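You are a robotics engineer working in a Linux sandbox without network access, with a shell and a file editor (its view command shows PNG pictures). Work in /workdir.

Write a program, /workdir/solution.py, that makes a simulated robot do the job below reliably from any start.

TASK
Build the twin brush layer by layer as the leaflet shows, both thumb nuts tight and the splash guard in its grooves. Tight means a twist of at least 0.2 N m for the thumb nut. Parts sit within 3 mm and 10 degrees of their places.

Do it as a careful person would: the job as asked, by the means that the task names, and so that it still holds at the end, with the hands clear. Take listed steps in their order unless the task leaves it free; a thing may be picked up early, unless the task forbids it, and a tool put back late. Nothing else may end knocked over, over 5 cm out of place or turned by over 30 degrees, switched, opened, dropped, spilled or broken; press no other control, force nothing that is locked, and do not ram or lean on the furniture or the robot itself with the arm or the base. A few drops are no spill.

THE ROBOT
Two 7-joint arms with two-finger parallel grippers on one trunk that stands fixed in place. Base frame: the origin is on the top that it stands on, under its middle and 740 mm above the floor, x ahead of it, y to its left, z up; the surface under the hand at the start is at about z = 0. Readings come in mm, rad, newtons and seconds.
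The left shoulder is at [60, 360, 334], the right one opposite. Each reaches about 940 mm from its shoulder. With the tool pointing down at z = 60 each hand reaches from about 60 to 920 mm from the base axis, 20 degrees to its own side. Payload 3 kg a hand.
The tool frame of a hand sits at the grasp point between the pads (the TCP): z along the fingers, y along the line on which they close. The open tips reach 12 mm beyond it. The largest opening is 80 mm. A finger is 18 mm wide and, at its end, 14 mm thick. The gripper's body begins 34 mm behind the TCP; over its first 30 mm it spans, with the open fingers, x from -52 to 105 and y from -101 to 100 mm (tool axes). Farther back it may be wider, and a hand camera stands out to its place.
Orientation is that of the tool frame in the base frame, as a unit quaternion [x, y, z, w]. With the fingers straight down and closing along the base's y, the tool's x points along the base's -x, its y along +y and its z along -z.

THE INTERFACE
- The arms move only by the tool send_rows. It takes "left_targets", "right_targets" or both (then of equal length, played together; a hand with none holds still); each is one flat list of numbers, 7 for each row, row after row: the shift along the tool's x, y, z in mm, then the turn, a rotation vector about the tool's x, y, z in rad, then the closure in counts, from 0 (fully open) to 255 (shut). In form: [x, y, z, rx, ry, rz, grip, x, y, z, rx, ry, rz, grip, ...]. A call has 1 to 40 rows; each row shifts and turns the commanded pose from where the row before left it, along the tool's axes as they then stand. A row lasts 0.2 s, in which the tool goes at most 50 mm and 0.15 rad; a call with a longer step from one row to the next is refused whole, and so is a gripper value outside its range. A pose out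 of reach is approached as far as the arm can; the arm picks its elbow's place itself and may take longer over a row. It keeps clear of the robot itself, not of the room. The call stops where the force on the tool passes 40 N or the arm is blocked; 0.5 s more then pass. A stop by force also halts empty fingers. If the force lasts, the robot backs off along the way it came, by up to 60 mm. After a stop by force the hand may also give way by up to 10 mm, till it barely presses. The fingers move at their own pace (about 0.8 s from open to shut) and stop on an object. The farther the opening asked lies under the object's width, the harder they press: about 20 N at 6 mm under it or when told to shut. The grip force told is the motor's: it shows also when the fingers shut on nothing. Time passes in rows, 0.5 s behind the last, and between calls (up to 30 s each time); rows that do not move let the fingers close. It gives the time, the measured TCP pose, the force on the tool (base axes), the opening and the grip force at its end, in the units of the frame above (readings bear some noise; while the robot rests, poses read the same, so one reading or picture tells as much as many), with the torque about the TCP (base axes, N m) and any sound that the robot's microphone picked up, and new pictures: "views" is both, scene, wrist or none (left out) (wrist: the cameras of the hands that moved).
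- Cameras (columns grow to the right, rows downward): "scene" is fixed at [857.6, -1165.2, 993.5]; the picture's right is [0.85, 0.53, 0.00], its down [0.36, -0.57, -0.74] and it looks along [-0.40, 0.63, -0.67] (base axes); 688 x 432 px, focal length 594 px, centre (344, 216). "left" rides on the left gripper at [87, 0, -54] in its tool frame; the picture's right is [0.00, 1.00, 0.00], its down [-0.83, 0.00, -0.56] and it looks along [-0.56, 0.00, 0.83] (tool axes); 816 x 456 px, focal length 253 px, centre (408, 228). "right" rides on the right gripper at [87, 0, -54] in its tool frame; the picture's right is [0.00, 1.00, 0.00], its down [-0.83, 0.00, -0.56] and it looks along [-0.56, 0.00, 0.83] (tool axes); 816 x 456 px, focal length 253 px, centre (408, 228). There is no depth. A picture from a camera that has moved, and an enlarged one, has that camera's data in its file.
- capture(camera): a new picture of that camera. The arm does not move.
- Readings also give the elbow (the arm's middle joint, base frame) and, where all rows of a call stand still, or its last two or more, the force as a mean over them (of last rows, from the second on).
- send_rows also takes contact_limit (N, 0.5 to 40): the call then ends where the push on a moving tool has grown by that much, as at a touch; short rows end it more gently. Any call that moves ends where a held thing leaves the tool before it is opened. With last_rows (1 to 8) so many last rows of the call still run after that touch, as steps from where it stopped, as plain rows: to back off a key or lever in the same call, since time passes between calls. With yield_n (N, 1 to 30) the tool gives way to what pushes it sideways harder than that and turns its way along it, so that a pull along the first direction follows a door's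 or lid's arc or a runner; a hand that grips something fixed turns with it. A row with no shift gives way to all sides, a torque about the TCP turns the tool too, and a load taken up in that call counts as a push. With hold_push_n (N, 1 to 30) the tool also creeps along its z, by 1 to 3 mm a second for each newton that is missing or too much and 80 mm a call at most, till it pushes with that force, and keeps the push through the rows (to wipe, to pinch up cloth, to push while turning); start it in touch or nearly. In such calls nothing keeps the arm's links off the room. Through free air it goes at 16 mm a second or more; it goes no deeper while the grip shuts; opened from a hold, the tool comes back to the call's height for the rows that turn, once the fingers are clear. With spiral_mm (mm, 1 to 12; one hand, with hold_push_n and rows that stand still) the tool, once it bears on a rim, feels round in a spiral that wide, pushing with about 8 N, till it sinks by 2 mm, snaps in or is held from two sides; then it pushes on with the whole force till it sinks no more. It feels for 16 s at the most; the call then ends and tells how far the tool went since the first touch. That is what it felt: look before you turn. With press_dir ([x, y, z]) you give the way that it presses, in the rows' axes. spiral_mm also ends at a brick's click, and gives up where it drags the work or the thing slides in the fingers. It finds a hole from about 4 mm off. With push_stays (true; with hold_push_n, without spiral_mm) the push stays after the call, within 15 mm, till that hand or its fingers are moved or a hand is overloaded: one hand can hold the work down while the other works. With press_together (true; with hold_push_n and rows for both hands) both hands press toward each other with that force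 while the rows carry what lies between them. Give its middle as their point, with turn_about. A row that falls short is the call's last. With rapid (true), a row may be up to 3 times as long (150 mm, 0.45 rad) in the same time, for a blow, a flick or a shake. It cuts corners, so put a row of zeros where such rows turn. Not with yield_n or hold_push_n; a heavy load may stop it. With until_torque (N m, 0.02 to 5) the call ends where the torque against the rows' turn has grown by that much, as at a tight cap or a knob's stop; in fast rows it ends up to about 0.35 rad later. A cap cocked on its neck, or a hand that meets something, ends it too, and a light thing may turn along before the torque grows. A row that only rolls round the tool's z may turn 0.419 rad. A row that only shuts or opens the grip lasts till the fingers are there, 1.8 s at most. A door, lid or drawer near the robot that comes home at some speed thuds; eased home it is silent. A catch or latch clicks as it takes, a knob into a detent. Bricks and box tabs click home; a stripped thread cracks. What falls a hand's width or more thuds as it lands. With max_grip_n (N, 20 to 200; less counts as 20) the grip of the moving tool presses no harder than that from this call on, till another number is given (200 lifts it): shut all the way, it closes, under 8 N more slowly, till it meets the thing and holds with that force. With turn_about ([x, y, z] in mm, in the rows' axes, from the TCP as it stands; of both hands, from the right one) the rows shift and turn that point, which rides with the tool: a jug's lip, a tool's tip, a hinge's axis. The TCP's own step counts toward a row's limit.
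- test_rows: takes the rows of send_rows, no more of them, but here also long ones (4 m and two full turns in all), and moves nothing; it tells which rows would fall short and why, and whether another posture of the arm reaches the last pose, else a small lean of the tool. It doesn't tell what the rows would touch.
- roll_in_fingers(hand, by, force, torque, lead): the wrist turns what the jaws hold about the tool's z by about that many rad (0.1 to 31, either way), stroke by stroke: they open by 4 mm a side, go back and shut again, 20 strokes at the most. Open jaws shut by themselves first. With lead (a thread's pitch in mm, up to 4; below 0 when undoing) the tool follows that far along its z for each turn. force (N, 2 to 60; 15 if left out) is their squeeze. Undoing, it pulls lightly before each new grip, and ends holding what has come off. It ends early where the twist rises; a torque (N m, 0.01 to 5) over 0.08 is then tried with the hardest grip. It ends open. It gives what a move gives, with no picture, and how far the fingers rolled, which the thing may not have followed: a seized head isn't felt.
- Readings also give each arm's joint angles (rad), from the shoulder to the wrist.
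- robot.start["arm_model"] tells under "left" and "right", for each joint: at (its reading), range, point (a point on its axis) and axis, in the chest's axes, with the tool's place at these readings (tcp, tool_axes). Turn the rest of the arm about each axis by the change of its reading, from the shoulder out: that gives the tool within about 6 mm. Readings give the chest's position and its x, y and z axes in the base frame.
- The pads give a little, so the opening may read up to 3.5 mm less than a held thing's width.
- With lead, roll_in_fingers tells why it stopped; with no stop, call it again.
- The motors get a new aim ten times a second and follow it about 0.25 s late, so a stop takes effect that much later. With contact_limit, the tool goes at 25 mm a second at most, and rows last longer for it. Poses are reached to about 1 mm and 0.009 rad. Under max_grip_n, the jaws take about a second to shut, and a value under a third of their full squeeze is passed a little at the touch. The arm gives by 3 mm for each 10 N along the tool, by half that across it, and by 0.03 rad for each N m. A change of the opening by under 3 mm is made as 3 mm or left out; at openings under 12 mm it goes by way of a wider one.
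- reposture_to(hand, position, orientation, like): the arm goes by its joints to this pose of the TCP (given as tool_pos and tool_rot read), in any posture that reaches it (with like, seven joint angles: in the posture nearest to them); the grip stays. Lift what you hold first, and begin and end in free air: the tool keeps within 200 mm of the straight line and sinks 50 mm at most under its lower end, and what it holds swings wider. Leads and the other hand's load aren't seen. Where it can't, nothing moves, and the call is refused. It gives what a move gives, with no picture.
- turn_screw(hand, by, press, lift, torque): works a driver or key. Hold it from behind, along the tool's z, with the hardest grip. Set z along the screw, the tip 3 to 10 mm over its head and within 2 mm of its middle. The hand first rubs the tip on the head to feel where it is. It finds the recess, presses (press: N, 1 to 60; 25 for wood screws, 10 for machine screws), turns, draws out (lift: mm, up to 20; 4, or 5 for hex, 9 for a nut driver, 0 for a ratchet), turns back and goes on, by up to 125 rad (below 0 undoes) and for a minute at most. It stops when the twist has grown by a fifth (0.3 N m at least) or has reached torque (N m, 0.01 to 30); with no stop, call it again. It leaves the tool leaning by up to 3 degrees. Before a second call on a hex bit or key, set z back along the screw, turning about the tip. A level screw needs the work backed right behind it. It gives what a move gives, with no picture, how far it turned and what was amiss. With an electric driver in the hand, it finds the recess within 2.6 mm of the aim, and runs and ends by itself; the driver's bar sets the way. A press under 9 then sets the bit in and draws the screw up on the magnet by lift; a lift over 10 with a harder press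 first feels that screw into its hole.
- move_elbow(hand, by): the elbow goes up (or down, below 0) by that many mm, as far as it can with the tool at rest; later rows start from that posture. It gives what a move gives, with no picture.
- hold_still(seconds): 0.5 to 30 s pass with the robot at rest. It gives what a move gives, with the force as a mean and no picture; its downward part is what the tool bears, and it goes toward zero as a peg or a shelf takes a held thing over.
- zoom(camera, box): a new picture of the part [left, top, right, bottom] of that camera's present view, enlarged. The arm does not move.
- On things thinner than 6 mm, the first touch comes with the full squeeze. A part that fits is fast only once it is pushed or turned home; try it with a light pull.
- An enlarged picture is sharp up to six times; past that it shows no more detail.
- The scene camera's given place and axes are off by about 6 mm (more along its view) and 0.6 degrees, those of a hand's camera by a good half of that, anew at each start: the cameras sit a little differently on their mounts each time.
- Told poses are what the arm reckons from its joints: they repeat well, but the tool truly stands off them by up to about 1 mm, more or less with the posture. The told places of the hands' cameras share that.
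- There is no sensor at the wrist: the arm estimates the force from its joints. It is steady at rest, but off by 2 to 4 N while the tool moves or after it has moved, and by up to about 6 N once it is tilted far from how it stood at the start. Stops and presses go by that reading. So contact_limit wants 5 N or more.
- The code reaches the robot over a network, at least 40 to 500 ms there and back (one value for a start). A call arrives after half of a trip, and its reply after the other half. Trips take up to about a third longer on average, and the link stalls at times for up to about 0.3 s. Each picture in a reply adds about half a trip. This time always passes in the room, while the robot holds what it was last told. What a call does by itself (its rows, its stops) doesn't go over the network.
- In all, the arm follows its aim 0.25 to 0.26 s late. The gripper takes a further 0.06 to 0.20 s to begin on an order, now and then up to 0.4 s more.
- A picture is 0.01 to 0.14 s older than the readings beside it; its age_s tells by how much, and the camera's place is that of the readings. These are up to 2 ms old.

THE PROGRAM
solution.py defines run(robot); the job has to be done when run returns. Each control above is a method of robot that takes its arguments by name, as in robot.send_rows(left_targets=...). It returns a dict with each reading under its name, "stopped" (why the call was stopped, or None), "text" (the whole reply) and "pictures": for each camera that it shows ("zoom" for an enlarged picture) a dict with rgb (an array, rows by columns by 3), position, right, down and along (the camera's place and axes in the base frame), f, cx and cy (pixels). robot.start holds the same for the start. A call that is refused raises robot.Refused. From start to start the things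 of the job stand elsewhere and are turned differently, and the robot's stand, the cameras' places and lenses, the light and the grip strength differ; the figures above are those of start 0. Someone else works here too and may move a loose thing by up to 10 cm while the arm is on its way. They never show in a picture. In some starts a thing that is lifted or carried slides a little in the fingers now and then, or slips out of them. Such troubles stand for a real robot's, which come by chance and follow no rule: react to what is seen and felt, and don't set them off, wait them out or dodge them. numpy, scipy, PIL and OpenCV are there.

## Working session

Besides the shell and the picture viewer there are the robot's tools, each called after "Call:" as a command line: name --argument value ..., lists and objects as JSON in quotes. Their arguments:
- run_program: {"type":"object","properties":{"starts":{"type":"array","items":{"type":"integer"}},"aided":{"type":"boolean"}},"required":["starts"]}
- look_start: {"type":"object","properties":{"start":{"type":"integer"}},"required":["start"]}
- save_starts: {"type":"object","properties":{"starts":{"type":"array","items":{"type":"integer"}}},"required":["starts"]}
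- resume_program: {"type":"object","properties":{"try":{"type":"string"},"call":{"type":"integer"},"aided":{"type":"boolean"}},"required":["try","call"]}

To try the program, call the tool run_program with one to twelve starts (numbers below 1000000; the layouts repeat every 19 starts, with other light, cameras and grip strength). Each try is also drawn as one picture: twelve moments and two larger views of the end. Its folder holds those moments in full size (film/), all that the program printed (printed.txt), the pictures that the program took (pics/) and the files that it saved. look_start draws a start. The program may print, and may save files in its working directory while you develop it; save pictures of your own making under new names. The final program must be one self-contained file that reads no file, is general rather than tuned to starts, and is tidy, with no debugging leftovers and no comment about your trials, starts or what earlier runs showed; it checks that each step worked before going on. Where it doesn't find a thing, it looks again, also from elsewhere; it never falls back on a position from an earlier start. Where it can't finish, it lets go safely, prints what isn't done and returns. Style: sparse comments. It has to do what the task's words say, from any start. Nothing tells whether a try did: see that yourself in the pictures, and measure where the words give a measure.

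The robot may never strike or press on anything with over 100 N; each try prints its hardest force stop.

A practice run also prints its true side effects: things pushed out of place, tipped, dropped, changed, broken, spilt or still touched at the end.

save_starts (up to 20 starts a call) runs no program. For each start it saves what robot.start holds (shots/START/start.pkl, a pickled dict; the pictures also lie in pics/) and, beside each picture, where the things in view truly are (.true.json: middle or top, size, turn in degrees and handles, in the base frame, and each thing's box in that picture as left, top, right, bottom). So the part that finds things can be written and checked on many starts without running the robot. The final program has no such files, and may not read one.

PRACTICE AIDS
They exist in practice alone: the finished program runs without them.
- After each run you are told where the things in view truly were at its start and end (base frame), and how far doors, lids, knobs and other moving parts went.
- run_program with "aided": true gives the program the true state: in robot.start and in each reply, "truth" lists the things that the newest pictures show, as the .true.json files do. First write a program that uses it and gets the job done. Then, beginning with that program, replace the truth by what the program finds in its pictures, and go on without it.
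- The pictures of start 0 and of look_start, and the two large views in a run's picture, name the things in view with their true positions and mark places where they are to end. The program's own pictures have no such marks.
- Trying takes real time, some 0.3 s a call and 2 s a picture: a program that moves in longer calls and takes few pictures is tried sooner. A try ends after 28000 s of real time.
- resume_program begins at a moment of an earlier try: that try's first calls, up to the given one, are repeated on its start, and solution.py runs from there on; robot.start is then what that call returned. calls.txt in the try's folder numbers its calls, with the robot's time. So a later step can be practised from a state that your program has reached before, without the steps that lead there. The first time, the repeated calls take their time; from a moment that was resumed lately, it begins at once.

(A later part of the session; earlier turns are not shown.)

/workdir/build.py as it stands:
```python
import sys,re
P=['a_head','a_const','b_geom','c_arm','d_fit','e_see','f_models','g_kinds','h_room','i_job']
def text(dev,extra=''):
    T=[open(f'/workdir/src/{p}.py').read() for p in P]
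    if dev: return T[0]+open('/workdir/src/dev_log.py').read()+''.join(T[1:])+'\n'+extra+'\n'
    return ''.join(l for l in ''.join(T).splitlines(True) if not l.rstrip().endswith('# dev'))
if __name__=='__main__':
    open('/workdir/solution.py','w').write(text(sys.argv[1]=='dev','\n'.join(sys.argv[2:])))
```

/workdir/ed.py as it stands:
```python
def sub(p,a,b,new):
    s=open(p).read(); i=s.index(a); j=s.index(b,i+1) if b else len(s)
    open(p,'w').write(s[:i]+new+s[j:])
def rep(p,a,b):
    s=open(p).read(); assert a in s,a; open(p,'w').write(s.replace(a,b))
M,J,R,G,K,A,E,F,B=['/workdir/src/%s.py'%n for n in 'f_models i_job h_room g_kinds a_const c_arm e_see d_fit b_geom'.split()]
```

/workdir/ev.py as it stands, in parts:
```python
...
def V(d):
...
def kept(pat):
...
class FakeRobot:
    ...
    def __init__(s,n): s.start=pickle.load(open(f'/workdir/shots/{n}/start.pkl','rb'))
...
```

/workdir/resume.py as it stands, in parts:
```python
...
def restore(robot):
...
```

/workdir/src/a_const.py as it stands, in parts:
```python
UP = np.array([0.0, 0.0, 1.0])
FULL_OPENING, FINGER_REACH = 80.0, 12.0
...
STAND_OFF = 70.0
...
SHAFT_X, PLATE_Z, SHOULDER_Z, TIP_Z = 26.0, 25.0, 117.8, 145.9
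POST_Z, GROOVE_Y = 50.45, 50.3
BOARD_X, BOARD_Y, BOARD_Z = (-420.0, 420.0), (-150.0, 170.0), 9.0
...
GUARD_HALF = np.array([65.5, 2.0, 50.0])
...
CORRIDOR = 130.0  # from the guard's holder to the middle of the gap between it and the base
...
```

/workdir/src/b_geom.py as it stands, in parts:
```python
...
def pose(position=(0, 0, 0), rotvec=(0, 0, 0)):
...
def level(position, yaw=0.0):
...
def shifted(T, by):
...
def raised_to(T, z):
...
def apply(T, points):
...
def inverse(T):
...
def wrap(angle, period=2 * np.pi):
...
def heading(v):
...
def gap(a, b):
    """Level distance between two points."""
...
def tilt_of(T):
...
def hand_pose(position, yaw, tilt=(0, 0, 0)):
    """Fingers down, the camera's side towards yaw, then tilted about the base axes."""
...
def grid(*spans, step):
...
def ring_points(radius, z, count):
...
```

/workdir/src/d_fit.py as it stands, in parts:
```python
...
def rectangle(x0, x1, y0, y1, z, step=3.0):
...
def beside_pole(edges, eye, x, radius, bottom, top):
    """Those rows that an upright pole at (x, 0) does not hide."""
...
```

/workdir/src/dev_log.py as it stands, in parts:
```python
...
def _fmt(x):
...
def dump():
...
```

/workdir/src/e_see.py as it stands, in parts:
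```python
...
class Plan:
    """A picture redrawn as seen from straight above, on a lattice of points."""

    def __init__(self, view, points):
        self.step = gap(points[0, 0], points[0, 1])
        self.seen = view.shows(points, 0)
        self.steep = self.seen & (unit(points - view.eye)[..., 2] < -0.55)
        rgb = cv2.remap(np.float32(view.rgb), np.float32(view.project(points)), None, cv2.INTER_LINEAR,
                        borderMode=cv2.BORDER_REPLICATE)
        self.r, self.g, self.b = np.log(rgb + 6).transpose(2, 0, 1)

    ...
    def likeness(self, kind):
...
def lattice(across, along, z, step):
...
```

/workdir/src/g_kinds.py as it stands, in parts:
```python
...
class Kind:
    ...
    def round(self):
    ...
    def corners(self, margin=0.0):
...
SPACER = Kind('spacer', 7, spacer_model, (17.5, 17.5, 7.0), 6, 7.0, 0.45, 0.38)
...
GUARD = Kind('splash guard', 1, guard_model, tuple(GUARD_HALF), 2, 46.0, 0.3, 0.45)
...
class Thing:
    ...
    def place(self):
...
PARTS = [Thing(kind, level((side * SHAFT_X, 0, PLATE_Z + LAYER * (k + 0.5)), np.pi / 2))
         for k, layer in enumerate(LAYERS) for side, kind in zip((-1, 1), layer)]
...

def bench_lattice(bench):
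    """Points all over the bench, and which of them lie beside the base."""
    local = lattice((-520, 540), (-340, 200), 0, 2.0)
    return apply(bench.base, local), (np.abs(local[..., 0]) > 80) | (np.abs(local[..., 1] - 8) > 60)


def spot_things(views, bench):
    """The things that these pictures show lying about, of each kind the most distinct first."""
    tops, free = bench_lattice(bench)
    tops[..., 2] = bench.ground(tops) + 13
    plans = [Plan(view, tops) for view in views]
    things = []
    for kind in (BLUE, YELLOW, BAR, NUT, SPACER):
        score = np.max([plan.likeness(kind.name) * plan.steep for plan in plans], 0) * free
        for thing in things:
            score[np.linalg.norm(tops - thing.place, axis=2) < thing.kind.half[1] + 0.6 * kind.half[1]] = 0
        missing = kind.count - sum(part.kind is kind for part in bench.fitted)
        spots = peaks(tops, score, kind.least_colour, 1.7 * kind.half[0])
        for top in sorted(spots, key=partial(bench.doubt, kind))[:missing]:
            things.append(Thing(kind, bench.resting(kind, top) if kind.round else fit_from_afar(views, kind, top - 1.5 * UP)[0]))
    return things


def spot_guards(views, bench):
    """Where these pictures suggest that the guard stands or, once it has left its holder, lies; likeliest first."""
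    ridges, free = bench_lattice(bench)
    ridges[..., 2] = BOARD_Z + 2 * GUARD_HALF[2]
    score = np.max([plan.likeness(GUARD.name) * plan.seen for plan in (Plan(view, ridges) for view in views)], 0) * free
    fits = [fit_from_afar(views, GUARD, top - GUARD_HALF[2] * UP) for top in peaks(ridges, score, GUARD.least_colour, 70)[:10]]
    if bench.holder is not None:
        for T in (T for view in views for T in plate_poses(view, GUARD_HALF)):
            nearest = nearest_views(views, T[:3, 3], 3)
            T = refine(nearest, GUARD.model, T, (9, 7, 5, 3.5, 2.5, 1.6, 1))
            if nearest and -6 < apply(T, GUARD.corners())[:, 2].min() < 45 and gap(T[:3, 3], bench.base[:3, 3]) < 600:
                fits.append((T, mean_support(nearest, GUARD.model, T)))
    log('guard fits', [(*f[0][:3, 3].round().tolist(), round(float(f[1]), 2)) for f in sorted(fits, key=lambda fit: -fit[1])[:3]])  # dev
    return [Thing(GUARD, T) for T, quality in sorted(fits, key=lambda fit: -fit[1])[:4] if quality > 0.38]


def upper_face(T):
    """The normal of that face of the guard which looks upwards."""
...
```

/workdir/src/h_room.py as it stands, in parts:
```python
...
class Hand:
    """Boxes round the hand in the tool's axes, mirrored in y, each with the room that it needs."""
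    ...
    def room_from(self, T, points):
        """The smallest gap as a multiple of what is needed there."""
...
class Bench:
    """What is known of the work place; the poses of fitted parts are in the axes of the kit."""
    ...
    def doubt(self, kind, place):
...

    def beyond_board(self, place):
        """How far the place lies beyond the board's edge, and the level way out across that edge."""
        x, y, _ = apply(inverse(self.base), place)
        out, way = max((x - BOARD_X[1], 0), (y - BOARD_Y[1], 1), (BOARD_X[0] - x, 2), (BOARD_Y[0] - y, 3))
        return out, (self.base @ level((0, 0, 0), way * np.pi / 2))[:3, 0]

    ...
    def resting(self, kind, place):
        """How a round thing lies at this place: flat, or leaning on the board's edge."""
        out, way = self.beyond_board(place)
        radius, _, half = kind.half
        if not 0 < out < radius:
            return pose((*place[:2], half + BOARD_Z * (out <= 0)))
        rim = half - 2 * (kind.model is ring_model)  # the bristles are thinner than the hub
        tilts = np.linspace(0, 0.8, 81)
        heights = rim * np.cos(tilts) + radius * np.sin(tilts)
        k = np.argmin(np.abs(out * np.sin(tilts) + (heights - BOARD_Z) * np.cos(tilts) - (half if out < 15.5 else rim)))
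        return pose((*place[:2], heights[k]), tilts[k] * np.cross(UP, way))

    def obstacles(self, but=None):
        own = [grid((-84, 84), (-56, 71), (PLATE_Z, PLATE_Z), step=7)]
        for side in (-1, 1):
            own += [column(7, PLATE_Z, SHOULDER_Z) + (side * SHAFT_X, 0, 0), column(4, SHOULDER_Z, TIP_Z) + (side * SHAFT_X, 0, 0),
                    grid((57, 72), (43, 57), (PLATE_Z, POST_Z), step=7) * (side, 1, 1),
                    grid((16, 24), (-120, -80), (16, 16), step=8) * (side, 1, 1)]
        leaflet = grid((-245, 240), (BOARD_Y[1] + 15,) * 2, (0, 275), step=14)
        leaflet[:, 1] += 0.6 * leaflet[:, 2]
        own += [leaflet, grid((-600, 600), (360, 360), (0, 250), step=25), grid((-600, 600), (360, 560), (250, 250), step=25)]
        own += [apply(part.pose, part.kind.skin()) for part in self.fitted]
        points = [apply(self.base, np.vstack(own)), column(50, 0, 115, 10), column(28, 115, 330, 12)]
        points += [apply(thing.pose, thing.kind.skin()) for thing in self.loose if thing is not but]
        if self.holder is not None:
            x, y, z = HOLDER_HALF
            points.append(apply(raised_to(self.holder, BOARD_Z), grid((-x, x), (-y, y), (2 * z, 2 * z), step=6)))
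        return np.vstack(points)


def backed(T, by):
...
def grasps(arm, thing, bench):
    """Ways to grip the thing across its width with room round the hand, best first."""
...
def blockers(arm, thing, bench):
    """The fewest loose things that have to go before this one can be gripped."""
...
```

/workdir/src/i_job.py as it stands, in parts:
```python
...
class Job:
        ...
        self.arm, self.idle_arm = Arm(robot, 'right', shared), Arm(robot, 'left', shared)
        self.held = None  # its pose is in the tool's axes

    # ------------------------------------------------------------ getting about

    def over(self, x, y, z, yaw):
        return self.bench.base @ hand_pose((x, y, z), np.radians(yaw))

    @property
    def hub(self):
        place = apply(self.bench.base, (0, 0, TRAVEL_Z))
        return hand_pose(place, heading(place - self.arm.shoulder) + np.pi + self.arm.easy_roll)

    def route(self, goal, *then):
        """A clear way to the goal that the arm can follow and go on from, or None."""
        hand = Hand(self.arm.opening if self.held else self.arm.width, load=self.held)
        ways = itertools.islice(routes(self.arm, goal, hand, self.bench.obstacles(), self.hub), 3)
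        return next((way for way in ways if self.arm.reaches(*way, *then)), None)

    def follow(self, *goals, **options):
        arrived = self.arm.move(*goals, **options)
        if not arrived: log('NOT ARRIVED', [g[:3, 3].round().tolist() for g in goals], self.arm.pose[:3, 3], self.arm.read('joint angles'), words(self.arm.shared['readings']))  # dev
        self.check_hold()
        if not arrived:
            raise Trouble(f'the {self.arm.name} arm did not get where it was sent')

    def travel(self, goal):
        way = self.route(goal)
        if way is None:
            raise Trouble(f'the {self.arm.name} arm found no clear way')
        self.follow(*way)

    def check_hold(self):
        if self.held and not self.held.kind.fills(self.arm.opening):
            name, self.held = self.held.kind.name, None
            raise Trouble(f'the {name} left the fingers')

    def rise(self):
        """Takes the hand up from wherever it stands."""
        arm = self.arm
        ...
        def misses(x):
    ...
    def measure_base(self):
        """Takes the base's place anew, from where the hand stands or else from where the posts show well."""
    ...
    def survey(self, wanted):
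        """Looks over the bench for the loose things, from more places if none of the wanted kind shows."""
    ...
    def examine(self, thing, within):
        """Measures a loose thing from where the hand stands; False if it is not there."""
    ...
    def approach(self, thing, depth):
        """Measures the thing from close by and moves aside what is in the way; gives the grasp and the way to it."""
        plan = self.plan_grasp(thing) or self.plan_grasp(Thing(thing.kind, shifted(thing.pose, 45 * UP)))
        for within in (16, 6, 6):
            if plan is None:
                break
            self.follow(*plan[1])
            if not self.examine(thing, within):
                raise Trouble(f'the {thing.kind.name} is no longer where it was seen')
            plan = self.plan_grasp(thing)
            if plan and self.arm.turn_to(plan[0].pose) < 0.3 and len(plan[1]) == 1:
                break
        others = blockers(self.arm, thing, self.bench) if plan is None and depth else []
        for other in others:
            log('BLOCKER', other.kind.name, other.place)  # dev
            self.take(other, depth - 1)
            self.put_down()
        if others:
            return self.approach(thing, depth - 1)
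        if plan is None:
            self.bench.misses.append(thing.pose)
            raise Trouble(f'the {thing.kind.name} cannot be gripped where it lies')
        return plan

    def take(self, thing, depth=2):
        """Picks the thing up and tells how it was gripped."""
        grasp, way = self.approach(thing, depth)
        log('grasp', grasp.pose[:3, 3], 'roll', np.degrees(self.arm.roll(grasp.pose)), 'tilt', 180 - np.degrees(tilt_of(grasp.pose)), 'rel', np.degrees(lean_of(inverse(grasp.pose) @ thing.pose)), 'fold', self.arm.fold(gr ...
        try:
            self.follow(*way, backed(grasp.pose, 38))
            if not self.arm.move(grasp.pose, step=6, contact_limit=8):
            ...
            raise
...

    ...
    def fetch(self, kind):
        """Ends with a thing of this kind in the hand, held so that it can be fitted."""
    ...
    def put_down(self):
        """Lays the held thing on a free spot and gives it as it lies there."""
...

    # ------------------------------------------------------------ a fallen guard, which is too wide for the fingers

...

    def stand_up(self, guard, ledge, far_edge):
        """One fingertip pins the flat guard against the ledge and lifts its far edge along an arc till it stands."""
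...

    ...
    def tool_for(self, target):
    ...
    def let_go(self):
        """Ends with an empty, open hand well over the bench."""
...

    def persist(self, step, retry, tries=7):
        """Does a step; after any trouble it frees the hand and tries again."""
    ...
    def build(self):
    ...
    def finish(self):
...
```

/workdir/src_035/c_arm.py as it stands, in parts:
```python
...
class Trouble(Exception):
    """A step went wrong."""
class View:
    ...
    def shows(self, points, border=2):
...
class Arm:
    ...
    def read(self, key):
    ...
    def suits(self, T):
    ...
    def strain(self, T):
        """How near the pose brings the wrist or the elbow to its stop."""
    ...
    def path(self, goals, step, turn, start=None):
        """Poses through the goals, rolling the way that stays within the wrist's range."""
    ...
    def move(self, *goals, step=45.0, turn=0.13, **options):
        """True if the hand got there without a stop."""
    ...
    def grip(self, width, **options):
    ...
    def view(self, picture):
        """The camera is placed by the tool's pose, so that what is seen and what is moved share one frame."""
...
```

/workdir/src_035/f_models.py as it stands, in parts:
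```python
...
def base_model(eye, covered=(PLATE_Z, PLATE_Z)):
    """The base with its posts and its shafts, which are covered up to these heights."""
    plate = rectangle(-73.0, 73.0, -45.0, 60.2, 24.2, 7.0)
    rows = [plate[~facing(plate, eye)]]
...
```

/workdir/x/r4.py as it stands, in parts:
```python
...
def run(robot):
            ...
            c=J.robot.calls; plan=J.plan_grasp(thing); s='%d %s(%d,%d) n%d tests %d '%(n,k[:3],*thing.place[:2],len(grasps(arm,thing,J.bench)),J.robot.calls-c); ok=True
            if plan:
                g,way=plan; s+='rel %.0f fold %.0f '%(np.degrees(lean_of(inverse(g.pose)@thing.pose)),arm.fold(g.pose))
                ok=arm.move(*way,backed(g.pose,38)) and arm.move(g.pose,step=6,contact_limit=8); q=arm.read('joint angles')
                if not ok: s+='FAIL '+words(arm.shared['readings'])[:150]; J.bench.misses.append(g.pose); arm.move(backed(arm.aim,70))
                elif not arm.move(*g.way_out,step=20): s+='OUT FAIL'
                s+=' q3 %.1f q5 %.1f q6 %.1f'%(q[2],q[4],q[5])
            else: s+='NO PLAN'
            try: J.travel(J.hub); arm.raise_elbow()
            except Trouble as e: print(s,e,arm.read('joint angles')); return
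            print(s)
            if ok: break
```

```bash
cd /workdir && rm -rf src_050 && cp -r src src_050 && cat > s.py <<'EOF'
from ed import *
rep(K,'POST_Z, GROOVE_Y','PLATE_X, PLATE_Y = (-73.0, 73.0), (-45.0, 60.2)\nPOST_Z, GROOVE_Y')
rep(M,'rectangle(-73.0, 73.0, -45.0, 60.2, 24.2, 7.0)','rectangle(*PLATE_X, *PLATE_Y, 24.2, 7.0)')
sub(R,'    @property\n    def model(self):','    def beyond_board','''    @property
    def stack_tops(self):
        stacked = [part for part in self.fitted if part.kind is not GUARD]
        return [max((part.place[2] + part.kind.half[2] for part in stacked if side * part.place[0] >= 0), default=PLATE_Z)
                for side in (-1, 1)]

    @property
    def model(self):
        """The outlines of the base as far as it is built."""
        return partial(base_model, covered=self.stack_tops)

    def in_sight(self, points, eye):
        """Which of these points the stacks do not hide."""
        rows, eye = apply(inverse(self.base), points.reshape(-1, 3)), apply(inverse(self.base), eye)
        clear = [beside_pole(rows, eye, side * SHAFT_X, 32.0, PLATE_Z, max(top + 2, 40)) for side, top in zip((-1, 1), self.stack_tops)]
        return np.all(clear, 0).reshape(points.shape[:-1])

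    def ground(self, points, margin=0.0):
        """The height of the table, the board or the base's plate at these points."""
        x, y, _ = np.moveaxis(apply(inverse(self.base), points), -1, 0)
        return np.max([z * ((xs[0] - margin < x) & (x < xs[1] + margin) & (ys[0] - margin < y) & (y < ys[1] + margin))
                       for xs, ys, z in ((BOARD_X, BOARD_Y, BOARD_Z), (PLATE_X, PLATE_Y, PLATE_Z))], 0)

''')
rep(R,'return pose((*place[:2], half + BOARD_Z * (out <= 0)))','return pose((*place[:2], half + self.ground(place)))')
rep(R,"own = [grid((-84, 84), (-56, 71), (PLATE_Z, PLATE_Z), step=7)]","own = [grid((-84, 84), (-56, 71), (PLATE_Z - 1, PLATE_Z - 1), step=7)]")
rep(E,'''    def __init__(self, view, points):
        self.step = gap(points[0, 0], points[0, 1])
        self.seen = view.shows(points, 0)
''','''    def __init__(self, view, points, in_sight=True):
        self.step = gap(points[0, 0], points[0, 1])
        self.seen = view.shows(points, 0) & in_sight
''')
sub(G,'def bench_lattice','def spot_things','''def bench_lattice(bench, z=0.0):
    return apply(bench.base, lattice((-520, 540), (-340, 200), z, 2.0))


''')
rep(G,'''    tops, free = bench_lattice(bench)
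    tops[..., 2] = bench.ground(tops) + 13
    plans = [Plan(view, tops) for view in views]
''','''    tops = bench_lattice(bench)
    tops[..., 2] = bench.ground(tops) + 13
    plans = [Plan(view, tops, bench.in_sight(tops, view.eye)) for view in views]
''')
rep(G,"for plan in plans], 0) * free\n        for thing","for plan in plans], 0)\n        for thing")
rep(G,'''    ridges, free = bench_lattice(bench)
    ridges[..., 2] = BOARD_Z + 2 * GUARD_HALF[2]
    score = np.max([plan.likeness(GUARD.name) * plan.seen for plan in (Plan(view, ridges) for view in views)], 0) * free
''','''    ridges = bench_lattice(bench, BOARD_Z + 2 * GUARD_HALF[2])
    score = np.max([plan.likeness(GUARD.name) * plan.seen for plan in (Plan(view, ridges) for view in views)], 0)
    score[bench.ground(ridges, 7.0) == PLATE_Z] = 0
''')
EOF
python3 s.py && cat > s2.py <<'EOF'
from ev import *
import sys
old={}
src=''.join(open(f'/workdir/src_050/{p}.py').read() for p in build.P)
exec(compile(src,'old','exec'),old); old['log']=log
for name,ks in list(kept('050_*'))+list(kept('035_*')):
    for n,k in enumerate([k for k in ks if k['tag']=='survey']):
        if name.startswith('050') and n%3!=2: continue
        views=[V(v) for v in k['views']]; nf=len(k['fitted'])
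        new=spot_things(views,Bench(k['base'],[],list(PARTS[:nf]),[],[]))
        o=old['spot_things'](views,old['Bench'](k['base'],[],list(old['PARTS'][:nf]),[],[]))
        f=lambda t:(t.kind.name[:3],*apply(inverse(k['base']),t.place).round().astype(int).tolist())
        d=lambda A,B:[f(a) for a in A if not any(a.kind.name==b.kind.name and gap(a.place,b.place)<8 for b in B)]
        if d(new,o) or d(o,new): print(name,n,'fitted',nf,'views',len(views),'NEW',d(new,o),'GONE',d(o,new),flush=True)
EOF
timeout 570 python3 s2.py
```

```text
050_start2 5 fitted 7 views 4 NEW [('spa', -14, 54, 32)] GONE []
050_start2 8 fitted 9 views 4 NEW [('spa', -16, 54, 32), ('spa', 42, -50, 16)] GONE [('spa', -504, -120, 7)]
050_start2 11 fitted 11 views 4 NEW [('spa', -14, 54, 32)] GONE []
050_start2 14 fitted 13 views 4 NEW [('spa', -14, 54, 32)] GONE [('spa', -504, -122, 7)]
050_start2 17 fitted 13 views 4 NEW [('spa', -14, 54, 32)] GONE []
050_start2 20 fitted 13 views 4 NEW [('spa', -14, 54, 32)] GONE [('spa', -504, -122, 7)]
050_start3 5 fitted 7 views 4 NEW [('spa', 60, -34, 32)] GONE [('spa', 508, -168, 7)]
050_start3 8 fitted 10 views 4 NEW [('spa', -56, -36, 32), ('spa', 60, -36, 32)] GONE []
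050_start3 14 fitted 10 views 4 NEW [('spa', 60, -36, 32)] GONE []
050_start7 5 fitted 5 views 4 NEW [('spa', 50, -40, 32), ('spa', 28, 58, 32)] GONE [('spa', -450, -316, 7)]
050_start7 8 fitted 9 views 4 NEW [('spa', 28, 60, 32), ('spa', 52, -42, 32)] GONE [('spa', 68, 178, 13), ('spa', -156, 184, 12)]
050_start7 11 fitted 10 views 4 NEW [('spa', 30, 58, 32), ('spa', 52, -42, 32)] GONE [('spa', -156, 184, 12), ('spa', -452, -316, 7)]
050_start7 14 fitted 10 views 4 NEW [('spa', 52, -42, 32), ('spa', 30, 58, 32)] GONE [('spa', 518, -174, 7), ('spa', -66, 180, 13)]
```

```bash
cd /workdir && cat > s.py <<'EOF'
from ed import *
sub(J,'        others = blockers(self.arm, thing, self.bench) if','    def take(','''        if plan:
            return plan
        self.bench.misses.append(thing.pose)
        if not depth or thing.kind is GUARD:
            raise Trouble(f'the {thing.kind.name} cannot be gripped where it lies')
        others = blockers(self.arm, thing, self.bench)
        for other in others:
            log('BLOCKER', other.kind.name, other.place)  # dev
            self.take(other, depth - 1)
            self.put_down()
        if not others:
            self.draw_out(thing)
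        return self.approach(thing, depth - 1)

''')
sub(J,'    # ------------------------------------------------------------ a fallen guard','    def stand_up(','''    # ------------------------------------------------------------ things that the fingers do not get round

    def roomiest(self, thing, ways):
        """Of these ways for the hand at a thing, the one that keeps best clear of tall things."""
        arm, hand, points = self.arm, Hand(self.arm.width), self.bench.obstacles(but=thing)
        points = points[points[:, 2] > 35]

        def worth(way):
            poses = arm.path(way, 20, 0.15, way[0])
            return min(min(hand.room_from(T, points), 4) - arm.strain(T) - T[2, 2] - 1 if arm.suits(T) else 0 for T in poses)

        way = max(ways, key=worth)
        log('roomiest', worth(way), np.degrees(tilt_of(way[0])))  # dev
        if worth(way) < 0.7:
            raise Trouble(f'the hand has no room at the {thing.kind.name}')
        return way

    def slide(self, way):
        """Comes down on a thing at the start of the way and takes it along under the fingertips."""
        arm = self.arm
        arm.move(shifted(way[0], -6 * UP), step=2, contact_limit=6)
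        log('slide', arm.pose[:3, 3], arm.read('ft_force'), arm.shared['readings']['stopped'])  # dev
        for goal in way[1:]:
            arm.move(raised_to(goal, arm.aim[2, 3]), step=6, turn=0.07, hold_push_n=9)
            log('   slid', arm.pose[:3, 3], arm.read('ft_force'), arm.shared['readings']['stopped'])  # dev
            if gap(arm.aim[:3, 3], goal[:3, 3]) > 12:
                break
        self.follow(backed(arm.aim, STAND_OFF), step=20)

    def draw_out(self, thing):
        """Slides a thing into the open."""
        def plan():
            near = cKDTree(self.bench.obstacles(but=thing, plate=False)[:, :2])
            shift = max(ring_points(55, 0, 16), key=lambda by: np.log(near.query(thing.place[:2] + np.outer((0.2, 0.5, 1), by[:2]))[0]).sum())
            top = thing.place + thing.kind.half[2] * UP
            starts = [backed(hand_pose(top + 9 * abs(lean) * UP, yaw) @ pose(rotvec=(0, lean, 0)), FINGER_REACH)
                      for yaw in np.arange(0, 2 * np.pi, np.pi / 8) for lean in (0, 0.3, 0.5, 0.7, -0.3)]
            return shift, self.roomiest(thing, [[T, shifted(T, shift)] for T in starts])

        self.arm.width = 0
        self.travel(backed(plan()[1][0], STAND_OFF))
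        if not self.examine(thing, 16):
            raise Trouble(f'the {thing.kind.name} is no longer where it was seen')
        shift, way = plan()
        log('DRAW OUT', thing.kind.name, apply(inverse(self.bench.base), thing.place), self.bench.base[:3, :3].T @ shift)  # dev
        self.travel(backed(way[0], STAND_OFF))
        self.follow(backed(way[0], 30), shifted(way[0], 10 * UP), step=20)
        self.slide(way)
        thing.pose = self.bench.resting(thing.kind, thing.place + shift)

    def rescue(self, guard):
        """Wipes a fallen guard to a ledge and stands it up against that; gives it as it then stands."""
        for _ in range(4):
            ledge = self.bench.ledge(guard)
            x, y, z = apply(inverse(ledge), guard.place)
            turn = wrap(heading(guard.pose[:3, 0]) - heading(ledge[:3, 0]), np.pi)
            log('fallen guard', np.array([x, y, z]), np.degrees(turn), np.degrees(np.arccos(abs(guard.pose[2, 1]))))  # dev
            if abs(x) < 15 and 0 < y < GUARD_HALF[2] + 25 and z < 5 and abs(turn) < 0.1:
                self.stand_up(guard, ledge @ pose((x, 0, 0)), y + GUARD_HALF[2])
                return guard
            self.wipe(guard, ledge, turn)
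            self.survey(GUARD)
            guard = next(thing for thing in self.bench.loose if thing.kind is GUARD)
        raise Trouble('the fallen splash guard does not come to a ledge')

    def wipe(self, guard, ledge, turn):
        """Slides the guard, round the holder if need be, till a long edge lies along the ledge."""
        x, y, z = apply(inverse(ledge), guard.place)
        behind = y + 100 * upper_face(guard.pose) @ ledge[:3, 1] < 0
        aside, near = -CORRIDOR if behind or x < -CORRIDOR else x, GUARD_HALF[2] + 14
        clear = max(y, near + min(30, 70 * abs(turn)))
        stations = [(x, y, turn), (aside, y, turn), (aside, clear, turn), (0, clear, 0), (0, near, 0)]
        self.arm.width = 40
        way = self.roomiest(guard, [[ledge @ hand_pose((x, y, z + FINGER_REACH), yaw + by) for x, y, by in stations]
                                    for yaw in np.arange(0, 2 * np.pi, np.pi / 6)])
        self.travel(raised_to(way[0], apply(guard.pose, GUARD.corners())[:, 2].max() + 35))
        self.slide(way)

''')
rep(R,'''    def obstacles(self, but=None):
        own = [grid((-84, 84), (-56, 71), (PLATE_Z - 1, PLATE_Z - 1), step=7)]
''','''    def obstacles(self, but=None):
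        own = [grid((-84, 84), (-56, 71), (PLATE_Z - 1, PLATE_Z - 1), step=7)]
''')
rep(J,'''            near = cKDTree(self.bench.obstacles(but=thing, plate=False)[:, :2])
            shift = max(ring_points(55, 0, 16), key=lambda by: np.log(near.query(thing.place[:2] + np.outer((0.2, 0.5, 1), by[:2]))[0]).sum())
''','''            shift = self.bench.way_into_open(thing)
''')
rep(R,'''    def obstacles(self, but=None):''','''    def way_into_open(self, thing):
        """The short slide that takes a thing best away from all that it could run into, and off the base."""
        points = self.obstacles(but=thing)
        walls = cKDTree(points[points[:, 2] > thing.place[2] - 3, :2])

        def worth(shift):
            places = thing.place + np.outer((0.2, 0.5, 1), shift)
            return np.log(walls.query(places[:, :2])[0] + 1).sum() - 0.1 * abs(self.ground(places[-1], thing.kind.half[0]) - BOARD_Z)

        return max(ring_points(60, 0, 16), key=worth)

    def obstacles(self, but=None):''')
EOF
python3 s.py && cat > s2.py <<'EOF'
from ev import *
import time
J=Job(FakeRobot(2)); B=J.bench.base=level((427.8,-251,0),-np.pi/4); J.arm.aim=J.hub
def log(*a): print('   ',*a)
J.examine=lambda *a:True; J.follow=lambda *a,**k:None; J.slide=lambda w:None
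for n,(x,y,z) in ((6,(-14.6,50,32)),(13,(-14,50,32)),(5,(27,55,32)),(13,(27,55,32)),(9,(0,-38,32)),(13,(0,-38,32)),(9,(66,20,32)),(9,(0,40,32)),(13,(0,40,32)),(1,(0,-30,32)),(13,(0,82,16)),(13,(95,0,16)),(13,(0,160,16))):
    J.bench.fitted=list(PARTS[:n])
    t=Thing(SPACER,B@level((x,y,z))); J.bench.loose=[t]; t0=time.time()
    print(n,x,y,len(grasps(J.arm,t,J.bench)))
    try: J.draw_out(t); print('    then',len(grasps(J.arm,t,J.bench)),round(time.time()-t0,1))
    except Trouble as e: print('   ',e)
EOF
sed -i 's/^def log(\*a): print.*/import ev; ev.log=lambda *a: print("   ",*[np.round(x,1) if not isinstance(x,str) else x for x in a],end="")/' s2.py; python3 s2.py
```

```text
6 -14.6 50 0
    roomiest 1.1 139.9    roomiest 1.1 139.9    DRAW OUT spacer [-14.6  50.   32. ] [23.  55.4  0. ]    then 21 2.4
13 -14 50 0
    roomiest 0.8 139.9    roomiest 0.8 139.9    DRAW OUT spacer [-14.  50.  32.] [23.  55.4  0. ]    then 10 4.6
5 27 55 0
    roomiest 2.4 162.8    roomiest 2.4 162.8    DRAW OUT spacer [27. 55. 32.] [-23.   55.4   0. ]    then 45 2.1
13 27 55 0
    roomiest 1.6 151.4    roomiest 1.6 151.4    DRAW OUT spacer [27. 55. 32.] [-23.   55.4   0. ]    then 21 4.7
9 0 -38 0
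    roomiest 0 180.0    the hand has no room at the spacer
13 0 -38 0
    roomiest 0 180.0    the hand has no room at the spacer
9 66 20 0
    roomiest 1.8 139.9    roomiest 1.8 139.9    DRAW OUT spacer [66. 20. 32.] [ 55.4 -23.    0. ]    then 106 2.4
9 0 40 0
    roomiest 0.3 139.9    the hand has no room at the spacer
13 0 40 0
    roomiest 0.0 180.0    the hand has no room at the spacer
1 0 -30 0
    roomiest 1.0 139.9    roomiest 1.0 139.9    DRAW OUT spacer [ -0. -30.  32.] [ 42.4 -42.4   0. ]    then 0 1.0
13 0 82 0
    roomiest 0.0 180.0    the hand has no room at the spacer
13 95 0 1
    roomiest 3.8 139.9    roomiest 3.8 139.9    DRAW OUT spacer [95.  0. 16.] [60. -0.  0.]    then 175 3.0
13 0 160 9
    roomiest 1.2 162.8    roomiest 1.2 162.8    DRAW OUT spacer [ -0. 160.  16.] [ 42.4 -42.4   0. ]    then 36 3.9
```

```bash
cd /workdir && python3 resume.py 035_start40 list x | sed -n '9,15p'; cat > x/g5.py <<'EOF'
def run(robot):
    J = restore(robot); robot = J.robot; arm = J.arm
    def truth():
        kit = lambda t: apply(inverse(J.bench.base), t['centre'])
        return [(_fmt(kit(t)), t['tilt']) for t in robot.capture(camera='right')['truth'] if 'spacer' in t['name'] and 30 < np.hypot(*kit(t)[:2]) < 170]
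    def again():
        J.travel(J.hub); J.measure_base(); J.survey(SPACER)
        t = min((t for t in J.bench.loose if t.kind is SPACER), key=lambda t: gap(t.place, J.bench.base[:3, 3]) + 100 * J.bench.doubt(SPACER, t.place))
        if not J.take(t).final: J.take(J.put_down())
    try:
        J.persist(lambda: J.fetch(SPACER), lambda: (J.survey(SPACER), J.fetch(SPACER)))
        for x, y in ((-10, 52), (27, 54), (58, -32), (64, 18), (0, 88), (-92, 10)):
            J.travel(J.tool_for(level((x, y, 190))) if arm.suits(J.tool_for(level((x, y, 190)))) else J.tool_for(level((x, y, 190), np.pi)))
            arm.move(shifted(arm.aim, -35 * UP))
            J.held = None; arm.grip(50); J.rise()
            log('DROP', x, y, truth(), 'call', robot.calls)
            def first(): raise Trouble('dropped')
            try: J.persist(first, again, 4)
            except Trouble:
                log('FAILED', truth()); J.let_go(); J.bench.misses += [J.bench.base @ level((x, y, 30))] * 3; J.fetch(SPACER)
    except Trouble as t:
        print('gave up', t)
    finally:
        dump()
    J.finish()
EOF
python3 resume.py 035_start40 9 x/g5.py
```

```text
8 244 STEP blue ring [-26.   0.  88.]
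9 269 STEP spacer [26.  0. 88.]
10 293 STEP spacer [-26.   0. 102.]
11 317 STEP yellow ring [ 26.   0. 102.]
12 341 STEP blue ring [-26.   0. 116.]
13 399 STEP spacer [ 26.   0. 116.]
14 440 STEP bridge bar [  0.    0.  127.5]
resume at call 269 STEP spacer [26.  0. 88.]
```

Call:
resume_program --try "035_start40" --call 269 --aided true

```text
start 40: the program ran to its end; ended at 895 s after 408 calls; force stops 1, the hardest at 40 N; side effects: tr spacer3 on the floor; picture: runs/051_start40/film.png
truly, at the start (base frame, mm): blue brush ring middle [189.0, -160.0, 16.0], turned -111.0 degrees; spacer middle [596.0, -405.0, 16.0], turned -45.0 degrees; yellow brush ring middle [477.0, -407.0, 16.0], turned -34.0 degrees; spacer middle [525.0, -181.0, 16.0], turned -103.0 degrees; blue brush ring middle [463.0, -115.0, 16.0], turned -118.0 degrees; spacer middle [612.0, -243.0, 16.0], turned -39.0 degrees; yellow brush ring middle [550.0, -349.0, 16.0], turned -162.0 degrees; blue brush ring middle [221.0, -353.0, 7.0], turned -112.0 degrees; spacer middle [633.0, -322.0, 16.0], turned 23.0 degrees; yellow brush ring middle [425.0, -468.0, 15.0], turned -140.0 degrees; blue brush ring middle [257.0, -95.0, 16.0], turned -166.0 degrees; spacer middle [660.0, -604.0, 16.0], turned -58.0 degrees; bridge bar middle [357.0, -322.0, 21.0], turned -45.0 degrees; splash guard middle [283.0, 35.0, 59.0], turned -45.0 degrees; thumb nut middle [185.0, 76.0, 18.0], turned -141.0 degrees; thumb nut middle [733.0, -480.0, 18.0], turned -75.0 degrees
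truly, at the end (base frame, mm): blue brush ring middle [409.0, -232.0, 88.0], turned -105.0 degrees; spacer middle [446.0, -269.0, 60.0], turned -45.0 degrees; yellow brush ring middle [446.0, -269.0, 46.0], turned 15.0 degrees; spacer middle [632.0, -437.0, 16.0], turned -1.0 degrees; blue brush ring middle [409.0, -232.0, 60.0], turned -106.0 degrees; spacer middle [409.0, -233.0, 74.0], turned 15.0 degrees; yellow brush ring middle [446.0, -269.0, 74.0], turned -165.0 degrees; blue brush ring middle [221.0, -353.0, 7.0], turned -112.0 degrees; spacer middle [409.0, -232.0, 46.0], turned 15.0 degrees; yellow brush ring middle [424.0, -481.0, 12.0], turned -130.0 degrees; spacer middle [374.0, -448.0, 7.0], turned -144.0 degrees; blue brush ring middle [409.0, -233.0, 32.0], turned 134.0 degrees; spacer middle [446.0, -269.0, 32.0], turned 15.0 degrees; bridge bar middle [557.0, -511.0, 14.0], turned -75.0 degrees; splash guard middle [283.0, 35.0, 59.0], turned -45.0 degrees; thumb nut middle [185.0, 76.0, 18.0], turned -141.0 degrees
Trouble: dropped.
Trouble: dropped.
Trouble: the spacer cannot be gripped where it lies.
Trouble: the spacer is no longer where it was seen.
ANOMALY 173 stops so far: 1, the hardest at 40 N / stopped in row 5 (right hand): the force on the tool passed its limit at 40 N (the readings are from after the stop); the commanded pose is now the measured one
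Trouble: the spacer is no longer where it was seen.
Trouble: dropped.
Trouble: dropped.
Trouble: dropped.
Trouble: dropped.
Not fitted: spacer, spacer, yellow ring, blue ring, spacer, bridge bar, thumb nut, thumb nut, splash guard.
```

```bash
cd /workdir && grep -E "^(DROP|DRAW|slid|   slid|TROUBLE|FAILED|examine|roomiest|ANOM|grasp|survey|BLOCK)" runs/051_start40/log.txt | sed -E "s/^survey.*('spa'.*)/survey/; s/\('(blu|yel|bri|thu|spl)'[^)]*\),? ?//g" | cut -c1-150 | head -64
```

```text
examine spacer 0.83 [314.7 95.2 16.5] 0.00
grasp [314.7 95.2 23.5] roll 119.22 tilt 0.00 rel -0.00 fold 445.82 room 2.48
ANOMALY call 13 send_rows t 365.90 [459.7, -207.0, 162.2] [0.045, -0.045, 0.325, 2.634, 0.017, 0.55, -2.609] heard: thud
DROP -10 52 [('[18.5 118.6 16.0]', 0), ('[-9.3 56.2 32.0]', 0)] call 15
TROUBLE Trouble('dropped') 366.90
survey
examine spacer 0.78 [460.6 -204.9 32.9] 0.00
grasp [460.6 -204.9 42.8] roll -32.41 tilt 40.00 rel 40.00 fold 498.18 room 1.52
examine spacer 0.82 [632.7 -435.3 16.6] 0.00
grasp [632.7 -435.3 23.6] roll -26.26 tilt 0.00 rel 0.00 fold 500.44 room 5.00
ANOMALY call 64 send_rows t 428.20 [483.6, -232.5, 162.5] [0.37, -0.007, -0.077, 2.587, -0.003, 0.564, 0.813] heard: thud
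DROP 27 54 [('[19.1 118.8 16.0]', 0), ('[27.2 55.9 32.0]', 0)] call 66
TROUBLE Trouble('dropped') 429.30
survey
examine spacer 0.70 [485.5 -231.2 32.2] 0.00
roomiest 2.01 162.81
examine spacer 0.75 [486.2 -230.9 32.7] 0.00
roomiest 1.88 162.81
DRAW OUT spacer [26.7 56.3 32.7] [-23.4 55.2 0.0]
slide [489.5 -231.1 52.9] [0.5 1.7 2.7] stopped in row 9 (right hand): the force on the tool changed by as much as was asked; the commanded pose now l
   slid [507.9 -175.4 36.8] [-2.4 -4.2 13.1] None
examine spacer 0.86 [527.9 -171.9 16.8] 0.00
BLOCKER spacer [525.5 -182.8 16.0]
examine spacer 0.83 [528.1 -172.0 16.4] 0.00
TROUBLE Trouble('the spacer cannot be gripped where it lies') 485.50
survey
examine spacer 0.51 [494.9 -210.3 20.4] 24.36
roomiest 1.58 151.35
examine spacer 0.85 [495.9 -210.8 24.4] 30.49
roomiest 1.87 151.35
DRAW OUT spacer [19.4 77.0 24.4] [42.3 42.6 0.0]
slide [502.0 -211.0 47.0] [-1.5 1.8 0.8] stopped in row 7 (right hand): the force on the tool changed by as much as was asked; the commanded pose now 
   slid [544.9 -210.3 23.7] [-10.0 0.6 16.4] None
examine spacer 0.04 [543.6 -195.4 14.7] 0.00
TROUBLE Trouble('the spacer is no longer where it was seen') 538.90
survey
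examine spacer 0.84 [497.4 -207.4 16.6] 0.00
roomiest 1.64 151.35
examine spacer 0.83 [497.3 -207.9 16.8] 0.00
roomiest 1.54 151.35
DRAW OUT spacer [18.5 80.0 16.8] [42.2 42.7 0.0]
slide [501.3 -203.4 37.7] [-1.0 1.8 1.5] stopped in row 7 (right hand): the force on the tool changed by as much as was asked; the commanded pose now 
ANOMALY call 173 send_rows t 588.90 [518.7, -204.9, 37.8] [0.771, 0.609, -0.386, 2.072, 0.044, 0.967, -0.421] stops so far: 1, the hardest at 40 N / s
   slid [518.7 -204.9 37.8] [-1.1 2.0 0.7] stopped in row 5 (right hand): the force on the tool passed its limit at 40 N (the readings are from after 
examine spacer 0.08 [546.5 -198.6 12.3] 0.00
TROUBLE Trouble('the spacer is no longer where it was seen') 593.40
FAILED [('[14.6 127.1 16.0]', 0), ('[29.7 91.1 16.0]', 0)]
examine spacer 0.70 [40.1 -208.3 8.0] 0.00
grasp [40.1 -208.3 18.0] roll -86.21 tilt 40.00 rel 40.00 fold 223.71 room 2.03
examine spacer 0.81 [631.4 -437.2 16.0] 0.00
grasp [631.4 -437.2 23.0] roll -3.56 tilt 0.00 rel -0.00 fold 499.53 room 5.00
ANOMALY call 223 send_rows t 657.40 [445.6, -314.9, 162.8] [-0.075, -0.152, 0.202, 2.759, 0.056, 0.531, 0.688] heard: thud / stops so far: 1, the hard
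DROP 58 -32 [('[14.6 127.1 16.0]', 0), ('[29.7 91.1 16.0]', 0)] call 225
TROUBLE Trouble('dropped') 658.50
survey
examine spacer 0.79 [512.6 -207.9 16.9] 0.00
grasp [512.6 -207.9 26.9] roll -18.57 tilt 33.00 rel 33.00 fold 512.72 room 2.44
examine spacer 0.85 [633.2 -435.7 16.0] 0.00
grasp [633.2 -435.7 23.0] roll -14.97 tilt 0.00 rel -0.00 fold 501.14 room 5.00
DROP 64 18 [('[14.8 127.1 16.0]', 0)] call 276
TROUBLE Trouble('dropped') 720.40
ANOMALY call 277 send_rows t 721.50 [484.9, -283.4, 200.1] [0.92, -0.175, -0.759, 2.601, -0.194, 0.677, 1.676] heard: thud, thud / stops so far: 1, th
survey
examine spacer 0.88 [528.2 -172.3 16.9] 0.00
```

```bash
cd /workdir && sed -i 's/def persist(self, step, retry, tries=7)/def persist(self, step, retry, tries=10)/' src/i_job.py && python3 build.py dev && python3 -c "import ast;ast.parse(open('solution.py').read())" && rm -rf src_052 && cp -r src src_052
```

```text
(no output)
```

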